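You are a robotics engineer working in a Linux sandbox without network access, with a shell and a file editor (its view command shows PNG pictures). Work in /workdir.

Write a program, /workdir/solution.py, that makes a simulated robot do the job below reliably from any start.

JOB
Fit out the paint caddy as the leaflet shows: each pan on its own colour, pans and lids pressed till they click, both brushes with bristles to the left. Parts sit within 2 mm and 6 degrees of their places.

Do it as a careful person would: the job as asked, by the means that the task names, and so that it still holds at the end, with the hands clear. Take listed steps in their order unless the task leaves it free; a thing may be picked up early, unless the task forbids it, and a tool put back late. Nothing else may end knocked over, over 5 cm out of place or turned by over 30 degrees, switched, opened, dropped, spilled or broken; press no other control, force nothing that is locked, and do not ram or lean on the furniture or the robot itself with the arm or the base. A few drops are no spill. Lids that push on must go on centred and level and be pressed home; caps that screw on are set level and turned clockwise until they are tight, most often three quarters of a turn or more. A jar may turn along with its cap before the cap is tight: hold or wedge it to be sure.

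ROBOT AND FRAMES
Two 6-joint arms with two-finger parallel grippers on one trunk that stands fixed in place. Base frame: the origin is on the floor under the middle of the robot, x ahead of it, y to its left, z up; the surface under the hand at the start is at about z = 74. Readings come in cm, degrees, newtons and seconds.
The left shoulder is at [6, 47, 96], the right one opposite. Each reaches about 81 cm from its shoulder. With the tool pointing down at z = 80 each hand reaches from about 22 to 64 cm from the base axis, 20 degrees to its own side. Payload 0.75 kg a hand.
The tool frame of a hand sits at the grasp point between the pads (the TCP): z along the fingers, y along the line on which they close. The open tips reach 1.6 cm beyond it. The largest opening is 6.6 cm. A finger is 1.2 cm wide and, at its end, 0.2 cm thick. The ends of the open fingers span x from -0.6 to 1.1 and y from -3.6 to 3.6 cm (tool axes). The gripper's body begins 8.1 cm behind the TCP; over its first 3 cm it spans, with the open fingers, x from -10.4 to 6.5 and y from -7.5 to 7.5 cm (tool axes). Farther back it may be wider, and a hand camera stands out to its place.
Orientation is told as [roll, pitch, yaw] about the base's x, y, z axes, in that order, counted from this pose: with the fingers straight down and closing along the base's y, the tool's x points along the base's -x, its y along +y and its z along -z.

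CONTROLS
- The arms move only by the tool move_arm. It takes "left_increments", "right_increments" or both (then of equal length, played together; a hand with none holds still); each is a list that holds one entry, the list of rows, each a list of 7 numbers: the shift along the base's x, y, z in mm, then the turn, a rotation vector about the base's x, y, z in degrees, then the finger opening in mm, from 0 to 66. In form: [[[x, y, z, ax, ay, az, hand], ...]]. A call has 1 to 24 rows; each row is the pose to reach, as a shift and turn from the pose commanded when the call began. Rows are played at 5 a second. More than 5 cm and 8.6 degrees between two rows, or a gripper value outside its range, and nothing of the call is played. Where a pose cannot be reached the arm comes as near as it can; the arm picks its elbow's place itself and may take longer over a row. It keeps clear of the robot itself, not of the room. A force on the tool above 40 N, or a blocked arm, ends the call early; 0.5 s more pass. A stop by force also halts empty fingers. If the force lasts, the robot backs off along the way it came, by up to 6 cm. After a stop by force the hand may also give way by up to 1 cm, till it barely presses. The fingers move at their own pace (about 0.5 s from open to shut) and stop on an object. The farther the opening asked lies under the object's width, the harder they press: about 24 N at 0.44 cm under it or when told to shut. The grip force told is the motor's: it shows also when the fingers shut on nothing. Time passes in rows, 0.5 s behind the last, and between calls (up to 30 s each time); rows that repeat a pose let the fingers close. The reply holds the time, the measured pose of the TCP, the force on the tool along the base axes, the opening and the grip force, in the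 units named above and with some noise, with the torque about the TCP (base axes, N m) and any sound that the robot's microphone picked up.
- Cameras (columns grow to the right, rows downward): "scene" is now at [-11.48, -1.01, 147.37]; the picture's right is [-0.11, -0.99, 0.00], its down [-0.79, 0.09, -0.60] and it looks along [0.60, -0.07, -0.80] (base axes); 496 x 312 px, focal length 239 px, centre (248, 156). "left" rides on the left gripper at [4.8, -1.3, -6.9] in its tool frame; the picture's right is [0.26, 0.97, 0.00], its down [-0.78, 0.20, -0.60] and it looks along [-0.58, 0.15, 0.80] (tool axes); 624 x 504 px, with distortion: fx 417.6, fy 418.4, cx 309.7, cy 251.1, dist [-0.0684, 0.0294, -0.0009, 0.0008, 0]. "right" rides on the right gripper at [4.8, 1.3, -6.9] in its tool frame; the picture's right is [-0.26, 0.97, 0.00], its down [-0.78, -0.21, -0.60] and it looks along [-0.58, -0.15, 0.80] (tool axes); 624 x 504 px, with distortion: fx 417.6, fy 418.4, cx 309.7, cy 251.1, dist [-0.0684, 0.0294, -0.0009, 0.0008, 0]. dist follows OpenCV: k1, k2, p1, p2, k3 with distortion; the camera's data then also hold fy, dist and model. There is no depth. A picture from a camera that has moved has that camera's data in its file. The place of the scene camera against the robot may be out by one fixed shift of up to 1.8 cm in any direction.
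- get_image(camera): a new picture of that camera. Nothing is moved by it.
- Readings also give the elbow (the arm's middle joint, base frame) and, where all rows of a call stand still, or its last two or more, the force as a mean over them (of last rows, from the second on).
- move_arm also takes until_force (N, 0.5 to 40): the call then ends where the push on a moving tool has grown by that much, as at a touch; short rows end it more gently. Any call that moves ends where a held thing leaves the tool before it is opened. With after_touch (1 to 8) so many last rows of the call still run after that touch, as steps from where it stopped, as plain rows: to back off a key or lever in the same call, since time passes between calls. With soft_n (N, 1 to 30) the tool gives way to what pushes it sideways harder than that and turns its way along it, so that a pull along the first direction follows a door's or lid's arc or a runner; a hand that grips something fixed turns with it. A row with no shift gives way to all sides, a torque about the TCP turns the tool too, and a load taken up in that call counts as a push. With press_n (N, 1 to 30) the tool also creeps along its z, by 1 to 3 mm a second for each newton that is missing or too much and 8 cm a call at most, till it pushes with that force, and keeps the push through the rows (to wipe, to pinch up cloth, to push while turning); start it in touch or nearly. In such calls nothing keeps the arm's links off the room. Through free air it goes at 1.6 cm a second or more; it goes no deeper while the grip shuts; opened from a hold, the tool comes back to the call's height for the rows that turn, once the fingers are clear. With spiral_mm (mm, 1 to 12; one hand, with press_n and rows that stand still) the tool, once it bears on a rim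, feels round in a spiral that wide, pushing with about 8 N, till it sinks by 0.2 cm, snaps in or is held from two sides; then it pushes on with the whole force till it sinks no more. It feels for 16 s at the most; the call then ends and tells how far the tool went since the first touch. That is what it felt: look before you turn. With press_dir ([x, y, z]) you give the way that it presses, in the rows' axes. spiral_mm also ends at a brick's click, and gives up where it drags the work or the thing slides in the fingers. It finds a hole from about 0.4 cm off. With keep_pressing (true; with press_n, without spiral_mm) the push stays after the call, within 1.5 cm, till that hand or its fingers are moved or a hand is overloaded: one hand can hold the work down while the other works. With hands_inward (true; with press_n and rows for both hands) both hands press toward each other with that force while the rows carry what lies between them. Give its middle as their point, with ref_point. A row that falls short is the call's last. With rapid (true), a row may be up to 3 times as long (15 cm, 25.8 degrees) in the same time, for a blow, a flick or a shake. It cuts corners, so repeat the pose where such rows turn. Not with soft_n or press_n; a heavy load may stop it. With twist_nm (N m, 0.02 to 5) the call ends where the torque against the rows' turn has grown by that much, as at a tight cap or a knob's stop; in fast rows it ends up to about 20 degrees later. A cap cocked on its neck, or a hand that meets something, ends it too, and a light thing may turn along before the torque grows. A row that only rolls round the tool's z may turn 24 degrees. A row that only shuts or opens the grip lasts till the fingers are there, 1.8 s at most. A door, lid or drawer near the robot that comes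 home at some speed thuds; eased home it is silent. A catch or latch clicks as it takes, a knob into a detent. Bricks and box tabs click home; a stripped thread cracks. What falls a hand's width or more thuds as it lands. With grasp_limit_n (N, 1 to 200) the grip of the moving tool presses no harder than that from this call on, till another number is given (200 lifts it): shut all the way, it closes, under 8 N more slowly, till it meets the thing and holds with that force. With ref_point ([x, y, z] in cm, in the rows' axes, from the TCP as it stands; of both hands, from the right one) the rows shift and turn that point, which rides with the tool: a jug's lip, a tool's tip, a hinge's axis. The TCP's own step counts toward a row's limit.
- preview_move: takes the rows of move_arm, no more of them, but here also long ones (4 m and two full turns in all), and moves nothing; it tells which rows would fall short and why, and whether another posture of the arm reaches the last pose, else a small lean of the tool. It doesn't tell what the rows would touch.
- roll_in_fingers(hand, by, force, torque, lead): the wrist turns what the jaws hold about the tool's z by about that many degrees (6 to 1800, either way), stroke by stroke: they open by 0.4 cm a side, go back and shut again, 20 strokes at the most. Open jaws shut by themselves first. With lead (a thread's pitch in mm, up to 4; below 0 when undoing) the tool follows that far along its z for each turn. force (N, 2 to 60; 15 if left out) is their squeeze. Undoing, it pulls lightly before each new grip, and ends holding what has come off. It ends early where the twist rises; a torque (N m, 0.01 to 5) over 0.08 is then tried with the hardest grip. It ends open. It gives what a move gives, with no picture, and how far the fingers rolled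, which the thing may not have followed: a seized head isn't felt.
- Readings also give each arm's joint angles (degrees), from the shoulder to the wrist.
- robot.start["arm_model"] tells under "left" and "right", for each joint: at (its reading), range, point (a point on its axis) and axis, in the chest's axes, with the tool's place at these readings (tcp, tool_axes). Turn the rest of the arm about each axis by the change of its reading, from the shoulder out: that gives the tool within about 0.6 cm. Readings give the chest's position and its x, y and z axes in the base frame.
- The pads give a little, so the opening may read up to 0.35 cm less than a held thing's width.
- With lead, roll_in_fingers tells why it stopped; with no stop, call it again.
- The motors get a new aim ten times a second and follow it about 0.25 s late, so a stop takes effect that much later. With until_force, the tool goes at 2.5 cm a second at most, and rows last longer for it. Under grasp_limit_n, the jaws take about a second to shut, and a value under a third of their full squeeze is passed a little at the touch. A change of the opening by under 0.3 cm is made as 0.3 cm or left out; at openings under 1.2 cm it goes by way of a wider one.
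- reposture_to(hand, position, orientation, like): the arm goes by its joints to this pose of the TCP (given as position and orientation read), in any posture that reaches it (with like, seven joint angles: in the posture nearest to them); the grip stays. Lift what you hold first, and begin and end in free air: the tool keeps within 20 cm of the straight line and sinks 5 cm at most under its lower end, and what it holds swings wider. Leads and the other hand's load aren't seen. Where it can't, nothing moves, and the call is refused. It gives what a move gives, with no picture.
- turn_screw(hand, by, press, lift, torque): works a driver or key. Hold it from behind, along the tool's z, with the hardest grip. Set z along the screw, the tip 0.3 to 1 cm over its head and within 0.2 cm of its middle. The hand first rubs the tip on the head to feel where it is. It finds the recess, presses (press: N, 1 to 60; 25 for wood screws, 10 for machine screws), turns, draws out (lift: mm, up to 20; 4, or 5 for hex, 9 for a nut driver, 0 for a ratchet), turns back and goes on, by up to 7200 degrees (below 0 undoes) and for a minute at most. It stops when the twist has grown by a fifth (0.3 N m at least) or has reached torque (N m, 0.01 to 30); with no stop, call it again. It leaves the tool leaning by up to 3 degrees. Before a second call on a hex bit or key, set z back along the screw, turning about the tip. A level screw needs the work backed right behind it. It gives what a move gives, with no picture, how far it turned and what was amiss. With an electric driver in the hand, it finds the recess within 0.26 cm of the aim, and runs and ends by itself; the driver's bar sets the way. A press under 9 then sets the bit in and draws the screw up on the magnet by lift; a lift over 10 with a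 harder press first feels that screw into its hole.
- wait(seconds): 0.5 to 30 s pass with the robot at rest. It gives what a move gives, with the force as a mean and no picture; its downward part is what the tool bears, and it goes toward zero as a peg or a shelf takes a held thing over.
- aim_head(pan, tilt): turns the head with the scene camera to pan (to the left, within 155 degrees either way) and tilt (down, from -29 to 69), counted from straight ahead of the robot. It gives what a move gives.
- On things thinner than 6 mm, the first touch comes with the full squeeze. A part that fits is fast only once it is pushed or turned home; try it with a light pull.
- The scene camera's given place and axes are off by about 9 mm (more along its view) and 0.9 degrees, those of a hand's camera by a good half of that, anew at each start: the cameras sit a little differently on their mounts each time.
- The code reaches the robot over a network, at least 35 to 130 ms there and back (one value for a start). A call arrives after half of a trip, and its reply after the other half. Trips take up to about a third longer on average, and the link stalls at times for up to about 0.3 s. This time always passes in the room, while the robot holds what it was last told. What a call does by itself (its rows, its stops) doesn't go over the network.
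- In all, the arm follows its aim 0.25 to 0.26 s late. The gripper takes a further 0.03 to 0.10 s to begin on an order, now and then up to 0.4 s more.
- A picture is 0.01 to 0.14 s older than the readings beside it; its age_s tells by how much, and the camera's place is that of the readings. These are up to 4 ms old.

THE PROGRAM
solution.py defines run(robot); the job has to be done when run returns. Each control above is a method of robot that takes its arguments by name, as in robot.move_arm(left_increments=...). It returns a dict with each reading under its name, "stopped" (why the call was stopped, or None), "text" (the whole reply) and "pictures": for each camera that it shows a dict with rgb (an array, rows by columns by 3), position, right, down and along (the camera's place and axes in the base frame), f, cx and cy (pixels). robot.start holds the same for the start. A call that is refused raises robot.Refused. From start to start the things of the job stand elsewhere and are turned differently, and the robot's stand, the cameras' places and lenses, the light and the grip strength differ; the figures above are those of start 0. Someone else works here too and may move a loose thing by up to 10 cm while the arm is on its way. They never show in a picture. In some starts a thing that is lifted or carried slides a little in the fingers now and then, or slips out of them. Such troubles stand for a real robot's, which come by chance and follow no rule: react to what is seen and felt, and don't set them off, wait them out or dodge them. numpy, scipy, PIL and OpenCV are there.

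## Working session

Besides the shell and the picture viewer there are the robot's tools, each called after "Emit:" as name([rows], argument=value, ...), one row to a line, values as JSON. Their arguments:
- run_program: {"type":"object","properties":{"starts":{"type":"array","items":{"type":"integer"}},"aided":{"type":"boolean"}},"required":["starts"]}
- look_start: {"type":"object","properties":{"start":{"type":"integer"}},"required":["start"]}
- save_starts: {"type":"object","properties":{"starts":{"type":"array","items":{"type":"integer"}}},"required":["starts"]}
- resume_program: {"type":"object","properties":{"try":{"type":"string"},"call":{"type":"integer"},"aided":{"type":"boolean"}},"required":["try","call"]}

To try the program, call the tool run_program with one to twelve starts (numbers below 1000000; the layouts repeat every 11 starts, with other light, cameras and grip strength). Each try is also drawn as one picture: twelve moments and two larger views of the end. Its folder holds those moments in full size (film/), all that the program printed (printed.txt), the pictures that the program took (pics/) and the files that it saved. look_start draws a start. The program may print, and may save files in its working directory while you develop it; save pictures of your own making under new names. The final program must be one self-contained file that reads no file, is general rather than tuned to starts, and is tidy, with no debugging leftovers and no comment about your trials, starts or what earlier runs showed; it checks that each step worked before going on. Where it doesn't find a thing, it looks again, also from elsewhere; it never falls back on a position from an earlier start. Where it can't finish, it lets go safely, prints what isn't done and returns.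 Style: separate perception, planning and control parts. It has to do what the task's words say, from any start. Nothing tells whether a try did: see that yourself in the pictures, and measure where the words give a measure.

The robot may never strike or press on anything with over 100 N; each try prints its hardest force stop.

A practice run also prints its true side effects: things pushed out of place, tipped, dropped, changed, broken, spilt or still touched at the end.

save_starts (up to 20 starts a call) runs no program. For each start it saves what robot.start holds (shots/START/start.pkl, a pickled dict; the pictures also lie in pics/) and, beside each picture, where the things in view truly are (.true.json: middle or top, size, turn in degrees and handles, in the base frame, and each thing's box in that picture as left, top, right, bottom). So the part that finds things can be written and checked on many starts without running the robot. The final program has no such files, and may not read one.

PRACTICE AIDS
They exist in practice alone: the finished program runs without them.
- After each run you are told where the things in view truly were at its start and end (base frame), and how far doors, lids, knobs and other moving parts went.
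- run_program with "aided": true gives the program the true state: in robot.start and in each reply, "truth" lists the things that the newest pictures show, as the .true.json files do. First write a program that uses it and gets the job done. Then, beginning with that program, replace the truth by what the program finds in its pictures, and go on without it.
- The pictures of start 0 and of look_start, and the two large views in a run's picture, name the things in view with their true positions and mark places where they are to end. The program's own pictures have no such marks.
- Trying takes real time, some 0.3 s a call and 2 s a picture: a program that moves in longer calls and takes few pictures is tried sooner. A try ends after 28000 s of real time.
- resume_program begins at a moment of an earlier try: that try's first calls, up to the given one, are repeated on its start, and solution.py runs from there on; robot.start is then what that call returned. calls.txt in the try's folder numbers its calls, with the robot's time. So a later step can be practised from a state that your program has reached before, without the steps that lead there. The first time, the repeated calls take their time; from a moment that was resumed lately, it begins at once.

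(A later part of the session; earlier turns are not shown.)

View /workdir/tmp/a.png

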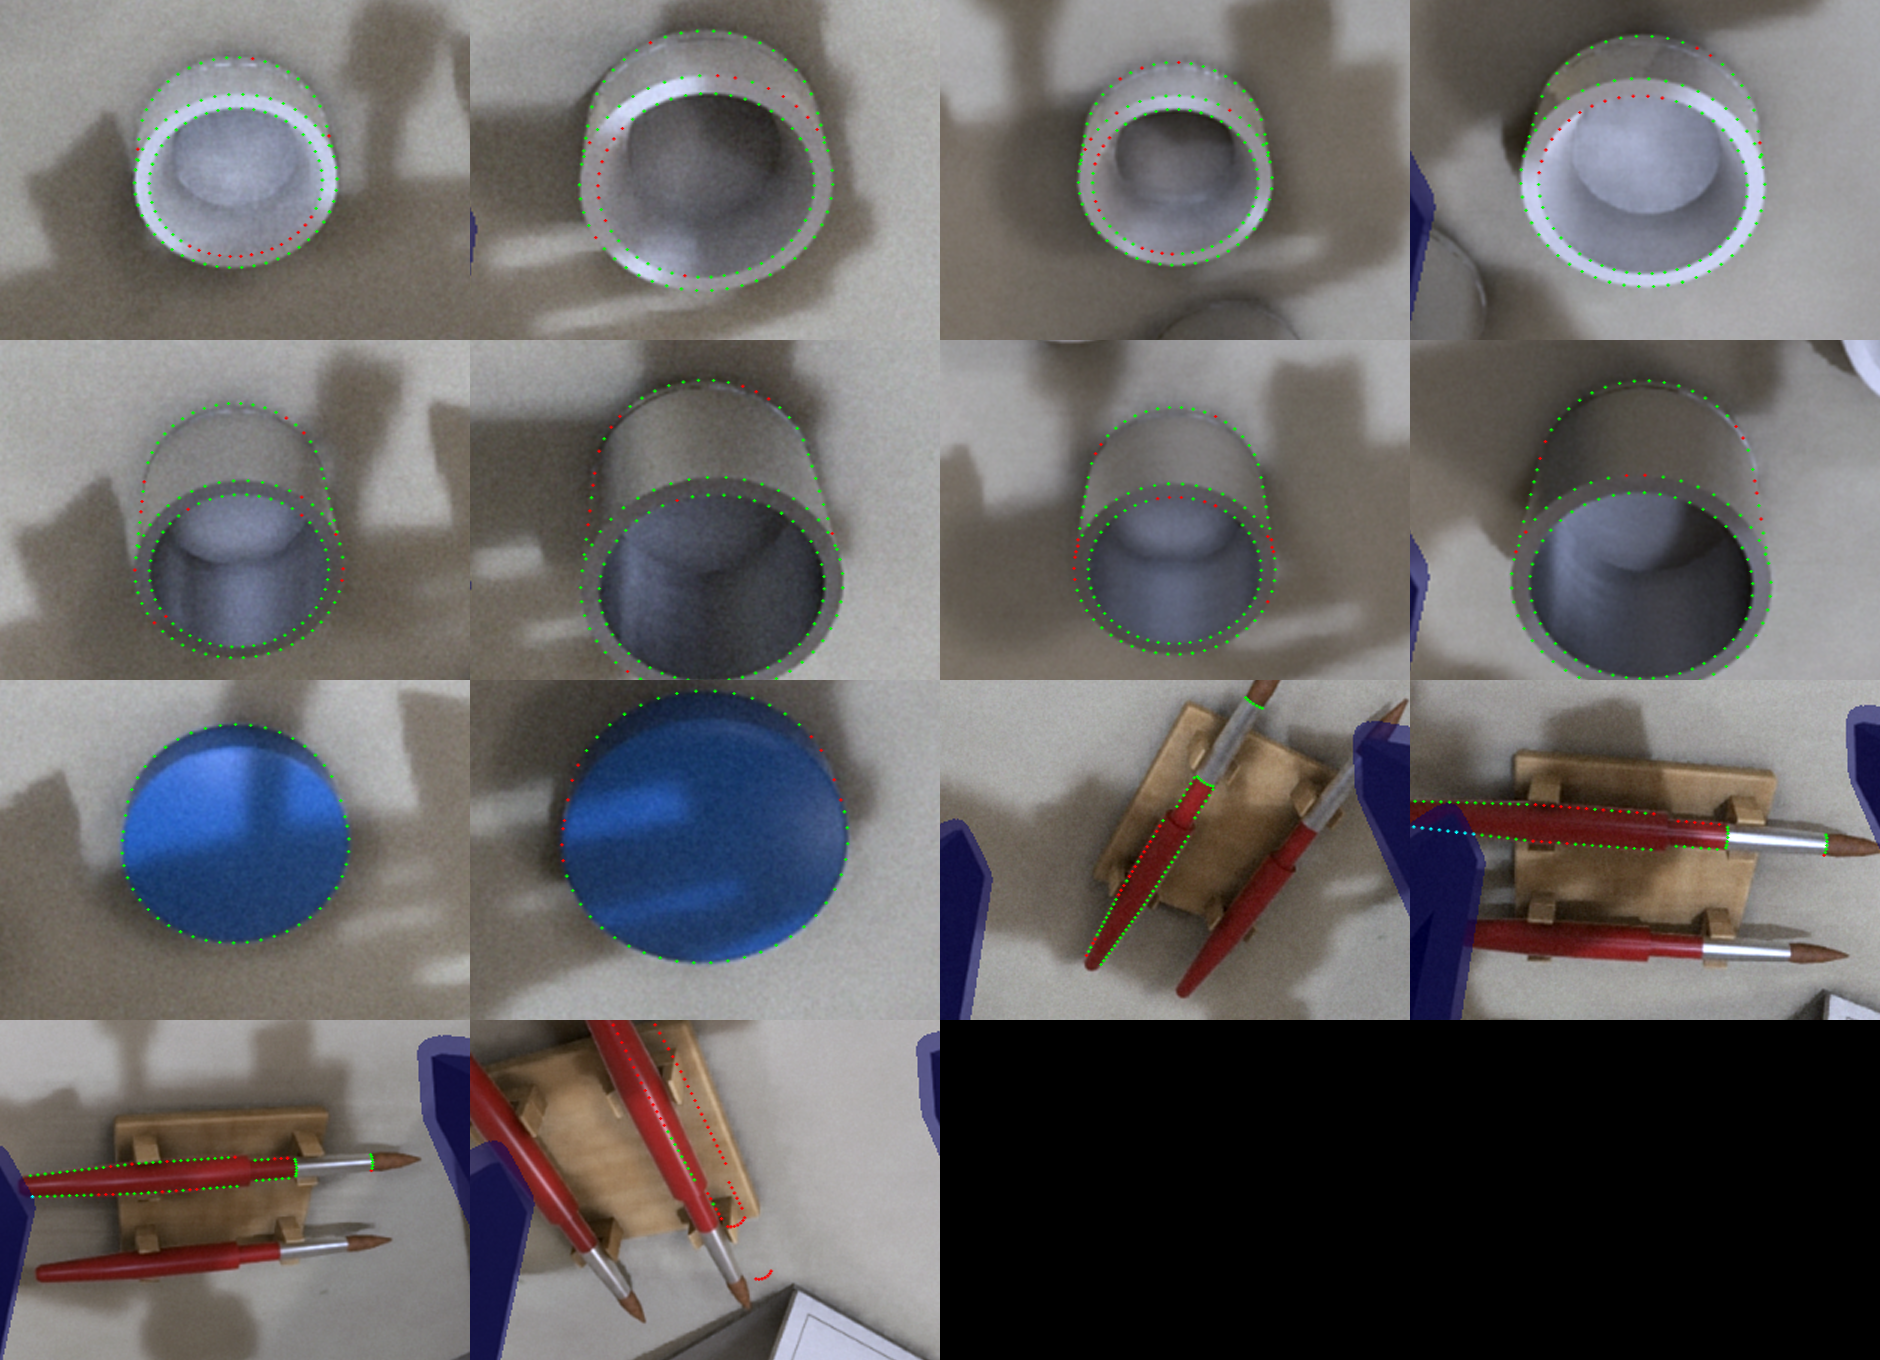

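```bash
cd /workdir && ls -la . src dev && cat build.sh && wc -l src/* dev/*.py && cat src/a_head.py src/b_shapes.py
```

```text
.:
total 48
drwxr-xr-x  9 agent agent 4096 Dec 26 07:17 .
drwxr-xr-x 22 root  root  4096 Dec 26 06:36 ..
-rwxr-xr-x  1 agent agent   58 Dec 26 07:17 build.sh
drwxr-xr-x  3 agent agent 4096 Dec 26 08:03 dev
drwxr-xr-x  2 agent agent 4096 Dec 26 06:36 pics
drwxr-xr-x 19 agent agent 4096 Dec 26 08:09 runs
drwxr-xr-x 33 agent agent 4096 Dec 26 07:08 shots
-rw-r--r--  1 agent agent 2217 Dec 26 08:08 solution.py
drwxr-xr-x  2 agent agent 4096 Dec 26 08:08 src
drwxr-xr-x  3 agent agent 4096 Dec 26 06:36 start0
drwxr-xr-x  2 agent agent 4096 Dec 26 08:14 tmp

dev:
total 80
drwxr-xr-x 3 agent agent  4096 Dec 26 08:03 .
drwxr-xr-x 9 agent agent  4096 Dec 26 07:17 ..
drwxr-xr-x 2 agent agent  4096 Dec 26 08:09 __pycache__
-rw-r--r-- 1 agent agent 42471 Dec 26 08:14 core.py
-rw-r--r-- 1 agent agent  1312 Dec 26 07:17 dbg.py
-rw-r--r-- 1 agent agent  5682 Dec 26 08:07 lib.py
-rw-r--r-- 1 agent agent  3211 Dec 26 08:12 shapecal.py
-rw-r--r-- 1 agent agent  1273 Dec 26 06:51 vis.py
-rw-r--r-- 1 agent agent  1320 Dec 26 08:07 xp.py

src:
total 56
drwxr-xr-x 2 agent agent  4096 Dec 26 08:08 .
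drwxr-xr-x 9 agent agent  4096 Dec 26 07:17 ..
-rw-r--r-- 1 agent agent  2513 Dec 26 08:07 a_head.py
-rw-r--r-- 1 agent agent 11852 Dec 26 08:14 b_shapes.py
-rw-r--r-- 1 agent agent  9881 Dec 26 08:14 c_view.py
-rw-r--r-- 1 agent agent  3584 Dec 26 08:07 d_caddy.py
-rw-r--r-- 1 agent agent 10680 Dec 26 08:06 f_arm.py
-rw-r--r-- 1 agent agent  3961 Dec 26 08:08 g_views.py
#!/bin/bash
cd /workdir; cat src/[a-z]_*.py > dev/core.py
   97 src/a_head.py
  229 src/b_shapes.py
  193 src/c_view.py
   64 src/d_caddy.py
  214 src/f_arm.py
   91 src/g_views.py
  888 dev/core.py
   21 dev/dbg.py
  100 dev/lib.py
   49 dev/shapecal.py
   23 dev/vis.py
   25 dev/xp.py
 1994 total
"""Fits out the paint caddy as its leaflet shows.

Parts of this file: geometry, shapes of the things, perception, arm control, planning, the job.
Lengths are in cm and angles in degrees; poses are 4 x 4 matrices.
"""
import copy
from dataclasses import dataclass

import cv2
import numpy as np
from scipy.optimize import least_squares
from scipy.spatial.transform import Rotation

# ======================================================================================
# Geometry
# ======================================================================================

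UP = np.array([0.0, 0.0, 1.0])
TOOL_DOWN = np.diag([-1.0, 1.0, -1.0])


def turn(vector):
    return Rotation.from_rotvec(vector, degrees=True).as_matrix()


def turn_of(matrix):
    return Rotation.from_matrix(matrix[:3, :3]).as_rotvec(degrees=True)


def pose(position=(0, 0, 0), rotation=None):
    out = np.eye(4)
    out[:3, 3] = position
    if rotation is not None:
        out[:3, :3] = rotation
    return out


def flat_pose(x, y, z, yaw):
    return pose((x, y, z), turn([0, 0, yaw]))


def nudge(six):
    """The pose for a shift followed by a rotation vector."""
    return pose(six[:3], turn(six[3:]))


def inverse(t):
    return pose(-t[:3, :3].T @ t[:3, 3], t[:3, :3].T)


def carry(t, points):
    return np.asarray(points, float) @ t[:3, :3].T + t[:3, 3]


def shifted(t, shift):
    return pose(t[:3, 3] + shift, t[:3, :3])


def gap(start, goal):
    """Shift and rotation vector from one pose to another, in the axes both are given in."""
    return np.r_[goal[:3, 3] - start[:3, 3], turn_of(goal[:3, :3] @ start[:3, :3].T)]


def advanced(t, six):
    return pose(t[:3, 3] + six[:3], turn(six[3:]) @ t[:3, :3])


def hand_pose(position, yaw, lean=(0, 0, 0)):
    """The tool pointing down with its camera behind it as seen along the yaw, then turned by the lean."""
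    return pose(position, turn(lean) @ turn([0, 0, yaw]) @ TOOL_DOWN)


def yaw_of(t):
    return np.degrees(np.arctan2(t[1, 0], t[0, 0]))


def tilt_of(t):
    return np.degrees(np.arccos(np.clip(t[2, 2], -1, 1)))


def wrapped(angle, period=360.0):
    return (angle + period / 2) % period - period / 2


def unit(v):
    return v / (np.linalg.norm(v, axis=-1, keepdims=True) + 1e-12)


def heading(angle):
    angle = np.radians(angle)
    return np.stack([np.cos(angle), np.sin(angle), 0 * angle], -1)


def box_corners(low, high):
    return np.array([(x, y, z) for x in (low[0], high[0]) for y in (low[1], high[1]) for z in (low[2], high[2])])


# ======================================================================================
# Shapes of the things
# ======================================================================================

TABLE_Z = 74.0
BOARD = np.array([15.6, 9.25])          # half sizes; the caddy's frame lies in its top face
BOARD_THICK = 1.8
CADDY_Z = TABLE_Z + BOARD_THICK
RECESS = 0.5                            # depth of slots and wells
SLOT = np.array([1.04, 1.63])
LABEL = np.array([0.81, 1.39])
WELL_RADIUS = 2.04
PAN = np.array([1.0, 1.6])
PAN_HEIGHT = 1.5
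PAINT = np.array([0.9, 1.5])
PAN_BAND = (0.53, 1.29)
COLOURS = ["white", "yellow", "orange", "red", "pink", "purple", "blue", "teal", "green", "gold", "brown", "black"]
SLOTS = {name: np.array([-13.3 + 2.9 * (i % 6), 5.95 if i < 6 else -0.05]) for i, name in enumerate(COLOURS)}
ROUND = {"dish": (2.0, 1.8, 1.68), "cup": (2.0, 3.6, 1.72), "lid": (2.35, 1.15, 0)}     # radius, height, bore
HANDLE = ([-7.2, -3.3, 0.6, 0.65, 2.45], [0.38, 0.6, 0.6, 0.4, 0.4])                    # places and radii
FERRULE = (2.45, 5.5)
RACK_Z = TABLE_Z + 2.0
CLIPS = [(-5.45, -4.65), (-5.45, -7.65)]
WELLS = {"dish": [(6.4, -1.75), (12.2, -1.75)], "cup": [(6.4, 5.75), (12.2, 5.75)]}

# Colours as they show when the table top shows as "table".
PALETTE = dict(
    table=(170, 170, 170), wood=(112, 72, 52), wall=(62, 40, 30), floor=(150, 152, 160), rim=(190, 195, 210),
    white=(190, 190, 205), yellow=(190, 160, 30), orange=(190, 100, 35), red=(155, 25, 36), pink=(185, 105, 145),
    purple=(70, 32, 115), blue=(36, 62, 170), teal=(36, 128, 145), green=(55, 120, 52), gold=(145, 120, 58),
    brown=(85, 52, 44), black=(30, 31, 35), side=(140, 142, 152), shade=(150, 140, 125),
    dish=(200, 203, 220), cup=(110, 112, 120), lid=(42, 90, 165), brush=(145, 30, 36), steel=(150, 150, 155),
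    bristle=(115, 70, 45))
DARK_LEVEL = 15.0


def tone(colour):
    return np.log(np.asarray(PALETTE[colour] if isinstance(colour, str) else colour, np.float32) + DARK_LEVEL)


@dataclass
class Edges:
    """Points on a thing's edges, with the way along and across each and the step in tone across it (0: any step)."""
    points: np.ndarray
    along: np.ndarray
    across: np.ndarray
    step: np.ndarray

    def where(self, keep):
        return Edges(self.points[keep], self.along[keep], self.across[keep], self.step[keep])

    def moved(self, t):
        return Edges(carry(t, self.points), self.along @ t[:3, :3].T, self.across @ t[:3, :3].T, self.step)

    def response(self, steps):
        """How strongly steps in tone, a row of them for each point, show its edge; and how strongly they should."""
        size = np.linalg.norm(self.step, axis=1)
        return (np.where(size[:, None] > 0, np.einsum("ijk,ik->ij", steps, unit(self.step)), np.linalg.norm(steps, axis=2)),
                np.where(size > 0, size, 0.35))

    def facing(self, eye):
        """How far the eye stands out to the outer side of each level edge, for each cm of its height."""
        sight = eye - self.points
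        return (sight * self.across).sum(1) / np.maximum(sight[:, 2], 0.1)


def joined(parts):
    return Edges(*(np.concatenate([getattr(p, name) for p in parts]) for name in ("points", "along", "across", "step")))


def make_edges(points, along, across, inner, outer):
    points = np.asarray(points, float)
    step = 0 if outer is None else tone(outer) - tone(inner)
    return Edges(points, *(np.broadcast_to(np.asarray(v, float), points.shape) for v in (along, across, step)))


def line_edges(start, end, across, inner, outer, spacing):
    start, end = np.array(start, float), np.array(end, float)
    count = max(2, int(np.linalg.norm(end - start) / spacing) + 1)
    return make_edges(np.linspace(start, end, count), unit(end - start), across, inner, outer)


def rectangle_edges(middle, half, z, inner, outer, spacing=0.3, corner=0.15):
    sides = []
    for out in np.array([(1, 0, 0), (-1, 0, 0), (0, 1, 0), (0, -1, 0)], float):
        centre = np.r_[middle, z] + out * np.r_[half, 0]
        run = np.cross(UP, out) * np.r_[half - corner, 0]
        sides.append(line_edges(centre - run, centre + run, out, inner, outer, spacing))
    return joined(sides)


def circle_edges(middle, radius, z, inner, outer, count=48):
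    out = heading(np.arange(count) * 360.0 / count)
    return make_edges(np.r_[middle, z] + radius * out, np.cross(UP, out), out, inner, outer)


def hidden_by_boxes(points, eye, boxes):
    """Which lines of sight from the points to the eye pass through one of the (low, high) boxes."""
    hidden = np.zeros(len(points), bool)
    sight = eye - points + 1e-9
    for low, high in boxes:
        a, b = (np.asarray(low) - points) / sight, (np.asarray(high) - points) / sight
        enter, leave = np.minimum(a, b).max(1), np.maximum(a, b).min(1)
        hidden |= (enter < leave) & (leave > 0) & (enter < 1)
    return hidden


def grid(middle, half, z, count):
    x, y = np.meshgrid(np.linspace(-half[0], half[0], count[0]), np.linspace(-half[1], half[1], count[1]))
    return np.c_[x.ravel() + middle[0], y.ravel() + middle[1], np.full(x.size, z)]


def pan_edges(colour, eye, ground):
    """The borders of a pan's paint, of its top and of the band round its sides."""
    top = rectangle_edges((0, 0), PAN, PAN_HEIGHT, "rim", ground, 0.2)
    parts = [top.where(top.facing(eye) < 0)]
    if colour == "white":
        brink = rectangle_edges((0, 0), PAN, PAN_HEIGHT, "rim", "side", 0.2)
        foot = rectangle_edges((0, 0), PAN, 0, "side", None if ground is None else "shade", 0.2)
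        return joined(parts + [brink.where(brink.facing(eye) > 0.1), foot.where(foot.facing(eye) > 0.1)])
    parts = [rectangle_edges((0, 0), PAINT, PAN_HEIGHT, colour, "rim", 0.2, 0.2)]
    for z, way in zip(PAN_BAND, (-1, 1)):
        ring = rectangle_edges((0, 0), PAN, z, colour, "rim", 0.25)
        ring = ring.where(ring.facing(eye) > 0.25)
        parts.append(Edges(ring.points, ring.along, ring.across * 0 + way * UP, ring.step))
    return joined(parts)


def round_edges(kind, eye, ground):
    """The outline of a cup, dish or lid, and the borders of an open rim."""
    radius, height, bore = ROUND[kind]
    ground = None if kind == "cup" else ground
    top = circle_edges((0, 0), radius, height, kind, ground)
    foot = circle_edges((0, 0), radius, 0, kind, ground if kind == "lid" else None)
    parts = [top.where(top.facing(eye) < 0), foot.where(foot.facing(eye) > 0.05)]
    if np.hypot(*eye[:2]) > radius + 0.25 * eye[2]:
        for way in (-1, 1):
            out = heading(np.degrees(np.arctan2(eye[1], eye[0]) + way * np.arccos(radius / np.hypot(*eye[:2]))))
            parts.append(line_edges(radius * out + 0.2 * UP, radius * out + (height - 0.2) * UP, out,
                                    kind, ground if kind == "lid" else None, 0.4))
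    if bore:
        shade = "side" if kind == "dish" else None
        brink, mouth = circle_edges((0, 0), radius, height, kind, shade), circle_edges((0, 0), bore, height, kind, shade)
        parts += [brink.where(brink.facing(eye) > 0.05), Edges(mouth.points, mouth.along, -mouth.across, mouth.step)]
    return joined(parts)


def brush_edges(eye, ground):
    """The outline of a brush's handle and the ends of its ferrule; the bristles point along x."""
    xs = np.r_[np.arange(-7.0, 0.4, 0.25), np.arange(1.0, 2.3, 0.25)]
    radii = np.interp(xs, *HANDLE)
    toward = unit(eye * [0, 1, 1])
    side = np.cross(toward, (1, 0, 0))
    sine = radii / np.linalg.norm(eye[1:])
    parts = [make_edges(np.outer(xs, (1, 0, 0)) + radii[:, None] * (np.outer(sine, toward) + way * side),
                        (1, 0, 0), way * side, "brush", "table" if ground else None) for way in (-1, 1)]
    angles = np.radians(np.linspace(-50, 50, 7))[:, None]
    out, around = np.cos(angles) * toward + np.sin(angles) * side, np.cos(angles) * side - np.sin(angles) * toward
    parts += [make_edges((FERRULE[0], 0, 0) + 0.4 * out, around, (1, 0, 0), "brush", "steel"),
              make_edges((FERRULE[1], 0, 0) + 0.4 * out, around, (1, 0, 0), "steel", "bristle")]
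    return joined(parts)


def part_shape(kind, ground="table"):
    """The function that gives a part's edges as seen from an eye. Its frame lies in its underside, a brush's in its middle."""
    if kind == "brush":
        return lambda eye: brush_edges(eye, ground)
    return lambda eye: (round_edges if kind in ROUND else pan_edges)(kind, eye, ground)


def caddy_edges(eye, seated=(), boxes=()):
    """The caddy's edges that show from the eye, with the pans that are seated and boxes round other things on it."""
    rim = rectangle_edges((0, 0), BOARD, 0, "wood", "table", 0.5, 0.3)
    foot = rectangle_edges((0, 0), BOARD, -BOARD_THICK, "wall", "table", 0.7, 0.3)
    parts = [rim.where(rim.facing(eye) < -0.03), foot.where(foot.facing(eye) > 0.2)]
    for colour, middle in SLOTS.items():
        if colour in seated:
            continue
        floor = [rectangle_edges(middle, SLOT, -RECESS, "floor", "wall")]
        if colour != "white":
            floor.append(rectangle_edges(middle, LABEL, -RECESS, colour, "floor", corner=0.3))
        floor = joined(floor)
        passing = floor.points + (eye - floor.points) * RECESS / (eye[2] + RECESS)
        parts.append(floor.where((np.abs(passing[:, :2] - middle) - SLOT).max(1) < -0.08))
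        near = rectangle_edges(middle, SLOT, 0, "floor", "wood")
        far = rectangle_edges(middle, SLOT, 0, "wall", "wood")
        over_label = rectangle_edges(middle, SLOT, 0, colour, "wood", corner=0.6)
        slant = near.facing(eye) * RECESS
        parts += [near.where((slant > 0.01) & (slant < 0.14)), far.where(slant < -0.15)]
        if colour not in ("brown", "orange"):
            parts.append(over_label.where(over_label.facing(eye) * RECESS > 0.3))
    for middle in WELLS["dish"] + WELLS["cup"]:
        lip = circle_edges(middle, WELL_RADIUS, 0, "wall", "wood")
        bottom = circle_edges(middle, WELL_RADIUS, -RECESS, "wood", "wall")
        parts += [lip.where(lip.facing(eye) < -0.25), bottom.where(bottom.facing(eye) < -0.25)]
    pans = {colour: (np.r_[SLOTS[colour] - PAN - 0.08, 0], np.r_[SLOTS[colour] + PAN + 0.08, PAN_HEIGHT - RECESS + 0.05])
            for colour in seated}
    edges = joined(parts)
    parts = [edges.where(~hidden_by_boxes(edges.points, eye, list(pans.values()) + list(boxes)))]
    for colour in seated:
        if colour != "white":
            top = rectangle_edges(SLOTS[colour], PAINT, PAN_HEIGHT - RECESS, colour, "rim")
            parts.append(top.where(~hidden_by_boxes(top.points, eye, boxes)))
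    return joined(parts)


def caddy_patches(seated=()):
    """Points inside the caddy's coloured areas and round it, and their tones."""
    patches = [(grid(SLOTS[c], LABEL * 0.6, PAN_HEIGHT - RECESS if c in seated else -RECESS, (3, 4)), c) for c in COLOURS]
    patches += [(grid((-6, y), (8.5, 0), 0, (20, 1)), "wood") for y in (2.95, -3.0)]
    patches += [(grid((9.3, 0), (5.5, 8), 0, (6, 8)), "wood"),
                (rectangle_edges((0, 0), BOARD - 0.5, 0, "wood", "wood", 1.0).points, "wood"),
                (rectangle_edges((0, 0), BOARD + 1.0, -BOARD_THICK / 2, "wood", "wood", 1.0).points, "table")]
    return coloured(patches)


def coloured(patches):
    return (np.concatenate([points for points, _ in patches]),
            np.concatenate([np.tile(tone(colour), (len(points), 1)) for points, colour in patches]))


def finger_hulls(opening):
    """Convex bodies, in the tool's frame, that hold the fingers."""
    blade = [(x, y, 1.6) for x in (-0.1, 0.9) for y in (0, 0.2)] + \
            [(x, y, -4.6) for x in (-1.35, 2.45) for y in (0, 1.75)]
    root = box_corners((-1.35, 0.05, -6.0), (2.75, 2.0, -4.6))
    return [(np.array(body) + (0, opening / 2, 0)) * (1, side, 1) for side in (-1, 1) for body in (blade, root)]
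```

```bash
cd /workdir && cat src/c_view.py src/d_caddy.py
```

```text
# ======================================================================================
# Perception: pictures, and fitting a shape to one
# ======================================================================================

def table_colour(rgb):
    """The colour of the lit table top in a picture that shows much of it."""
    pixels = cv2.resize(rgb, None, fx=0.25, fy=0.25, interpolation=cv2.INTER_AREA).reshape(-1, 3).astype(float)
    red, green, blue = pixels.T + 1
    pale = pixels[(red / green < 1.4) & (green / blue < 1.55) & (green / blue > 1.0) & (green > 60)]
    if len(pale) < 200:
        return None
    low, high = np.percentile(pale[:, 1], [45, 85])
    return np.median(pale[(pale[:, 1] >= low) & (pale[:, 1] <= high)], axis=0)


def chroma(tones):
    return tones - tones.mean(-1, keepdims=True)


def camera_pose(picture):
    axes = np.array([picture["right"], picture["down"], picture["along"]], float).T
    return pose(picture["position"], Rotation.from_matrix(axes).as_matrix())


class View:
    """One picture, with its colours evened out by the table's, and the camera's lens and pose."""

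    def __init__(self, picture, white):
        self.rgb = picture["rgb"].astype(np.float32) * (np.float32(PALETTE["table"]) / np.float32(white))
        self.smooth = cv2.GaussianBlur(self.rgb, (0, 0), 0.8)
        self.pose = camera_pose(picture)
        self.focal = np.array([picture["f"], picture.get("fy", picture["f"])], float)
        self.centre = np.array([picture["cx"], picture["cy"]], float) - 0.5
        self.dist = np.array(picture.get("dist", np.zeros(5)), float)
        self.clear = np.zeros(self.rgb.shape[:2], np.uint8)
        self.clear[3:-3, 3:-3] = 1

    @property
    def eye(self):
        return self.pose[:3, 3]

    def seen_from(self, camera):
        other = copy.copy(self)
        other.pose = camera
        return other

    def project(self, points):
        local = (np.asarray(points, float) - self.eye) @ self.pose[:3, :3]
        depth = np.maximum(local[..., 2], 0.05)
        x, y = local[..., 0] / depth, local[..., 1] / depth
        r2 = np.minimum(x * x + y * y, 1.5)
        k1, k2, p1, p2, k3 = self.dist
        gain = 1 + r2 * (k1 + r2 * (k2 + r2 * k3))
        x0, y0 = np.clip(x, -1.2, 1.2), np.clip(y, -1.2, 1.2)
        bent = np.stack([x * gain + 2 * p1 * x0 * y0 + p2 * (r2 + 2 * x0 * x0),
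                         y * gain + p1 * (r2 + 2 * y0 * y0) + 2 * p2 * x0 * y0], -1)
        return bent * self.focal + self.centre

    def rays(self, pixels):
        lens = np.array([[self.focal[0], 0, self.centre[0]], [0, self.focal[1], self.centre[1]], [0, 0, 1]])
        flat = cv2.undistortPoints(np.asarray(pixels, float).reshape(-1, 1, 2), lens, self.dist).reshape(-1, 2)
        return unit(np.c_[flat, np.ones(len(flat))] @ self.pose[:3, :3].T)

    def on_level(self, pixels, z):
        rays = self.rays(pixels)
        return self.eye + rays * ((z - self.eye[2]) / np.minimum(rays[:, 2], -1e-3))[:, None]

    def blank(self, corners, margin=7):
        """Leaves out the part of the picture that a convex body covers."""
        corners = np.asarray(corners, float)
        share = np.linspace(0, 1, 6)[:, None, None, None]
        points = (corners[None, :, None] * share + corners[None, None] * (1 - share)).reshape(-1, 3)
        points = points[(points - self.eye) @ self.pose[:3, 2] > 0.4]
        if len(points) > 2:
            hull = cv2.convexHull(self.project(points).round().astype(np.int32))
            cv2.fillConvexPoly(self.clear, hull, 0)
            cv2.polylines(self.clear, [hull], True, 0, 2 * margin + 1)

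    def sample(self, image, pixels, how=cv2.INTER_LINEAR):
        pixels = np.asarray(pixels, np.float32)
        table = pixels.reshape(-1, pixels.shape[-2], 2)
        values = cv2.remap(image, table[..., 0], table[..., 1], how, borderMode=cv2.BORDER_CONSTANT)
        return values.reshape(pixels.shape[:-1] + image.shape[2:])

    def shows(self, pixels):
        return self.sample(self.clear, pixels, cv2.INTER_NEAREST) > 0


@dataclass
class Fit:
    """A thing's pose in one picture, the share and number of its edge points that agree, and the pose's covariance."""
    pose: np.ndarray
    share: float = 0.0
    count: int = 0
    covariance: np.ndarray = None


def edge_lines(view, edges):
    """Where the edge points fall in the picture, and the way across the edge there."""
    pixels = view.project(edges.points)
    along = unit(view.project(edges.points + 0.01 * edges.along) - pixels)
    normal = np.c_[along[:, 1], -along[:, 0]]
    outward = view.project(edges.points + 0.01 * edges.across) - pixels
    return pixels, normal * np.sign((normal * outward).sum(1) + 1e-12)[:, None]


def find_edges(view, edges, pixels, normal, reach):
    """Looks across each edge for its step in tone. Gives how far off it lies, and whether there is one."""
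    offsets = np.arange(-reach - 2, reach + 2.1, 0.5)
    profile = view.sample(view.smooth, pixels[:, None] + offsets[None, :, None] * normal[:, None]) + DARK_LEVEL
    level = profile.mean(1, keepdims=True)
    level = 0.5 * (level + level.mean(2, keepdims=True))
    steps, offsets = (profile[:, 5:] - profile[:, :-5]) / level, (offsets[5:] + offsets[:-5]) / 2
    rise, size = edges.response(steps)
    inner = rise[:, 1:-1]
    peaks = np.where((inner >= rise[:, :-2]) & (inner >= rise[:, 2:]), inner, 0)
    merit = np.minimum(peaks, 0.7 * size[:, None]) * (1 - 0.45 * (offsets[1:-1] / (reach + 1)) ** 2) + 0.05 * peaks
    row, best = np.arange(len(pixels)), merit.argmax(1) + 1
    before, top, after = rise[row, best - 1], rise[row, best], rise[row, best + 1]
    offset = offsets[best] + 0.25 * np.clip((before - after) / np.minimum(before - 2 * top + after, -1e-6), -1, 1)
    return offset, peaks[row, best - 1] > np.maximum(0.2 * size, 0.04)


def fit_edges(view, shape, start, prior, reaches=(8, 6, 4, 3, 2), anchor=None):
    """Moves a shape, from the start pose on, till its edges lie on the picture's.

    shape(eye) gives the edges that show from a point in the thing's own frame. The prior tells how far
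    (cm along and degrees about the base's axes) the pose may lie from the anchor, or else from the start.
    """
    anchor = start if anchor is None else anchor
    current, weight = start, np.diag(1 / np.asarray(prior, float) ** 2)
    fit = Fit(start)
    for reach in reaches:
        own = shape(carry(inverse(current), view.eye))
        if len(own.points):
            own = own.where(view.shows(view.project(carry(current, own.points))))
        if len(own.points) < 8:
            return Fit(start)
        pixels, normal = edge_lines(view, own.moved(current))
        offset, found = find_edges(view, own, pixels, normal, reach)
        target = pixels + offset[:, None] * normal
        for _ in range(4):
            points = carry(current, own.points)
            pixels = view.project(points)
            miss = ((target - pixels) * normal).sum(1)
            slope = np.stack([((view.project(points + 0.01 * axis) - pixels) * normal).sum(1) * 100 for axis in np.eye(3)], 1)
            jacobian = np.c_[slope, np.cross(points - current[:3, 3], slope) * np.pi / 180]
            trust = found / (1 + (miss / (0.25 * reach)) ** 2) ** 2
            information = (jacobian.T * trust) @ jacobian + weight
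            current = advanced(current, np.linalg.solve(
                information, (jacobian.T * trust) @ miss + weight @ gap(current, anchor)))
        agree = found & (np.abs(miss) < 1.2)
        fit = Fit(current, agree.mean(), int(agree.sum()), np.linalg.inv(information))
    return fit


def likeness(seen, wanted):
    """From 1 where the tones seen suit the one wanted, in light or shade, down to -0.6."""
    darker = (seen - wanted).mean(-1)
    off = np.linalg.norm(chroma(seen - wanted), axis=-1) + 0.4 * np.maximum(np.abs(darker + 0.25) - 0.5, 0)
    return np.clip(1 - off / (0.2 + 0.25 * np.linalg.norm(chroma(wanted))), -0.6, 1)


def match_patches(view, patches, start, span, spins=(0,), scales=(1,), stride=3):
    """The pose, within span pixels of the start, at which a thing's coloured patches suit the picture best."""
    points, wanted = patches
    small = cv2.resize(view.rgb, None, fx=1 / stride, fy=1 / stride, interpolation=cv2.INTER_AREA)
    clear = cv2.resize(view.clear, small.shape[1::-1], interpolation=cv2.INTER_NEAREST) > 0
    seen = np.log(small + DARK_LEVEL)
    kinds, which = np.unique(wanted, axis=0, return_inverse=True)
    steps = int(np.ceil(span / stride))
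    gains = np.zeros((len(kinds), seen.shape[0] + 4 * steps + 2, seen.shape[1] + 4 * steps + 2), np.float32)
    pad = 2 * steps + 1
    for k, kind in enumerate(kinds):
        gains[k, pad:-pad, pad:-pad] = likeness(seen, kind) * clear
    best = (-np.inf, start)
    for spin in spins:
        for scale in scales:
            trial = pose(view.eye + (start[:3, 3] - view.eye) * scale, turn([0, 0, spin]) @ start[:3, :3])
            cells = ((view.project(carry(trial, points)) + 0.5) / stride).astype(int) + pad
            inside = ((cells >= steps) & (cells < np.array(gains.shape[:0:-1]) - steps)).all(1)
            score = np.zeros((2 * steps + 1, 2 * steps + 1), np.float32)
            for (x, y), k in zip(cells[inside], which.ravel()[inside]):
                score += gains[k, y - steps:y + steps + 1, x - steps:x + steps + 1]
            if inside.any() and score.max() > best[0]:
                shift = (np.array(np.unravel_index(score.argmax(), score.shape))[::-1] - steps) * stride
                middle = view.project(carry(trial, points[inside]).mean(0))
                old, new = view.rays([middle, middle + shift])
                swing = turn(np.degrees(np.cross(old, new)))
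                best = (score.max(), pose(view.eye + swing @ (trial[:3, 3] - view.eye), swing @ trial[:3, :3]))
    return best[1], best[0]


# ======================================================================================
# Perception: the caddy, and calibrating the arms by it
# ======================================================================================

def search_caddy(view, cell=0.5):
    """Likely poses of the caddy anywhere on the table, the best first."""
    xs, ys = np.arange(0, 100, cell), np.arange(-70, 70, cell)
    pixels = view.project(np.stack(np.broadcast_arrays(xs[:, None], ys[None], CADDY_Z), -1))
    seen, clear = np.log(view.sample(view.rgb, pixels) + DARK_LEVEL), view.shows(pixels)
    points, wanted = caddy_patches()
    kinds, which = np.unique(wanted, axis=0, return_inverse=True)
    gains = [(likeness(seen, kind) * clear).astype(np.float32) for kind in kinds]
    pad, found = int(21 / cell), []
    for yaw in range(0, 360, 4):
        cells = (carry(flat_pose(0, 0, 0, yaw), points)[:, :2] / cell).round().astype(int) + pad
        score = sum(gains[k][i:i + len(xs) - 2 * pad, j:j + len(ys) - 2 * pad] for (i, j), k in zip(cells, which.ravel()))
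        i, j = np.unravel_index(score.argmax(), score.shape)
        found.append((score[i, j], flat_pose(xs[i + pad], ys[j + pad], CADDY_Z, yaw)))
    poses = []
    for _, caddy in sorted(found, key=lambda item: -item[0]):
        if all(abs(wrapped(yaw_of(caddy) - yaw_of(other))) > 30 for other in poses):
            poses.append(caddy)
    return poses[:2]


def sight_caddy(view, guess):
    """Fits the empty caddy to a picture from a camera whose pose is known only roughly."""
    start, _ = match_patches(view, caddy_patches(), guess, 80, (-8, -4, 0, 4, 8), (0.92, 1, 1.08))
    fit = fit_edges(view, caddy_edges, start, [2, 2, 2, 5, 5, 5], (12, 9, 7, 5, 4, 3, 2))
    return fit if fit.share > 0.62 and fit.count > 150 else None


def calibrate(arms, sights, caddy):
    """Sets each arm's joint offsets and camera mount so that all (arm, view, fit) sights agree. Gives the caddy's pose."""
    prepared = []
    for arm, view, fit in sights:
        lever = np.eye(6)
        lever[:3, 3:] = np.cross(np.eye(3), fit.pose[:3, 3] - view.eye).T * np.pi / 180
        spread = 4 * fit.covariance + lever @ np.diag([0.03] * 3 + [0.06] * 3) ** 2 @ lever.T
        prepared.append((arms.index(arm), view.read_angles, inverse(view.pose) @ fit.pose,
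                         np.linalg.inv(np.linalg.cholesky(spread))))
    prior = np.array(([2.5] * 6 + [0.7] * 3 + [0.7] * 3 + [0.2, 0.2, 0.2]) * len(arms) + [5, 5, 10])

    def parts(values):
        own = values[:-3].reshape(len(arms), 15)
        mounts = [arm.read_mount @ nudge(v[6:12]) for arm, v in zip(arms, own)]
        places = [flat_pose(*(caddy[:2, 3] + v[:2]), CADDY_Z, yaw_of(caddy) + v[2]) for v in own[:, 12:] + values[-3:]]
        return own[:, :6], mounts, places

    def misses(values):
        offsets, mounts, places = parts(values)
        rows = [weight @ gap(places[k], arms[k].chain.forward(angles + offsets[k]) @ mounts[k] @ seen)
                for k, angles, seen, weight in prepared]
        return np.r_[np.ravel(rows), values / prior]

    solution = least_squares(misses, np.zeros(len(prior)), x_scale=prior, max_nfev=15)
    solution = least_squares(misses, solution.x, x_scale=prior, loss="cauchy", f_scale=2.5, max_nfev=15)
    offsets, mounts, places = parts(solution.x)
    for arm, offset, mount in zip(arms, offsets, mounts):
        arm.offsets, arm.mount = offset, mount
    doubts = np.sqrt(np.diag(np.linalg.inv(solution.jac.T @ solution.jac)))[:-3].reshape(len(arms), 15)
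    return places[0], doubts[:, 6:9].max(1)
```

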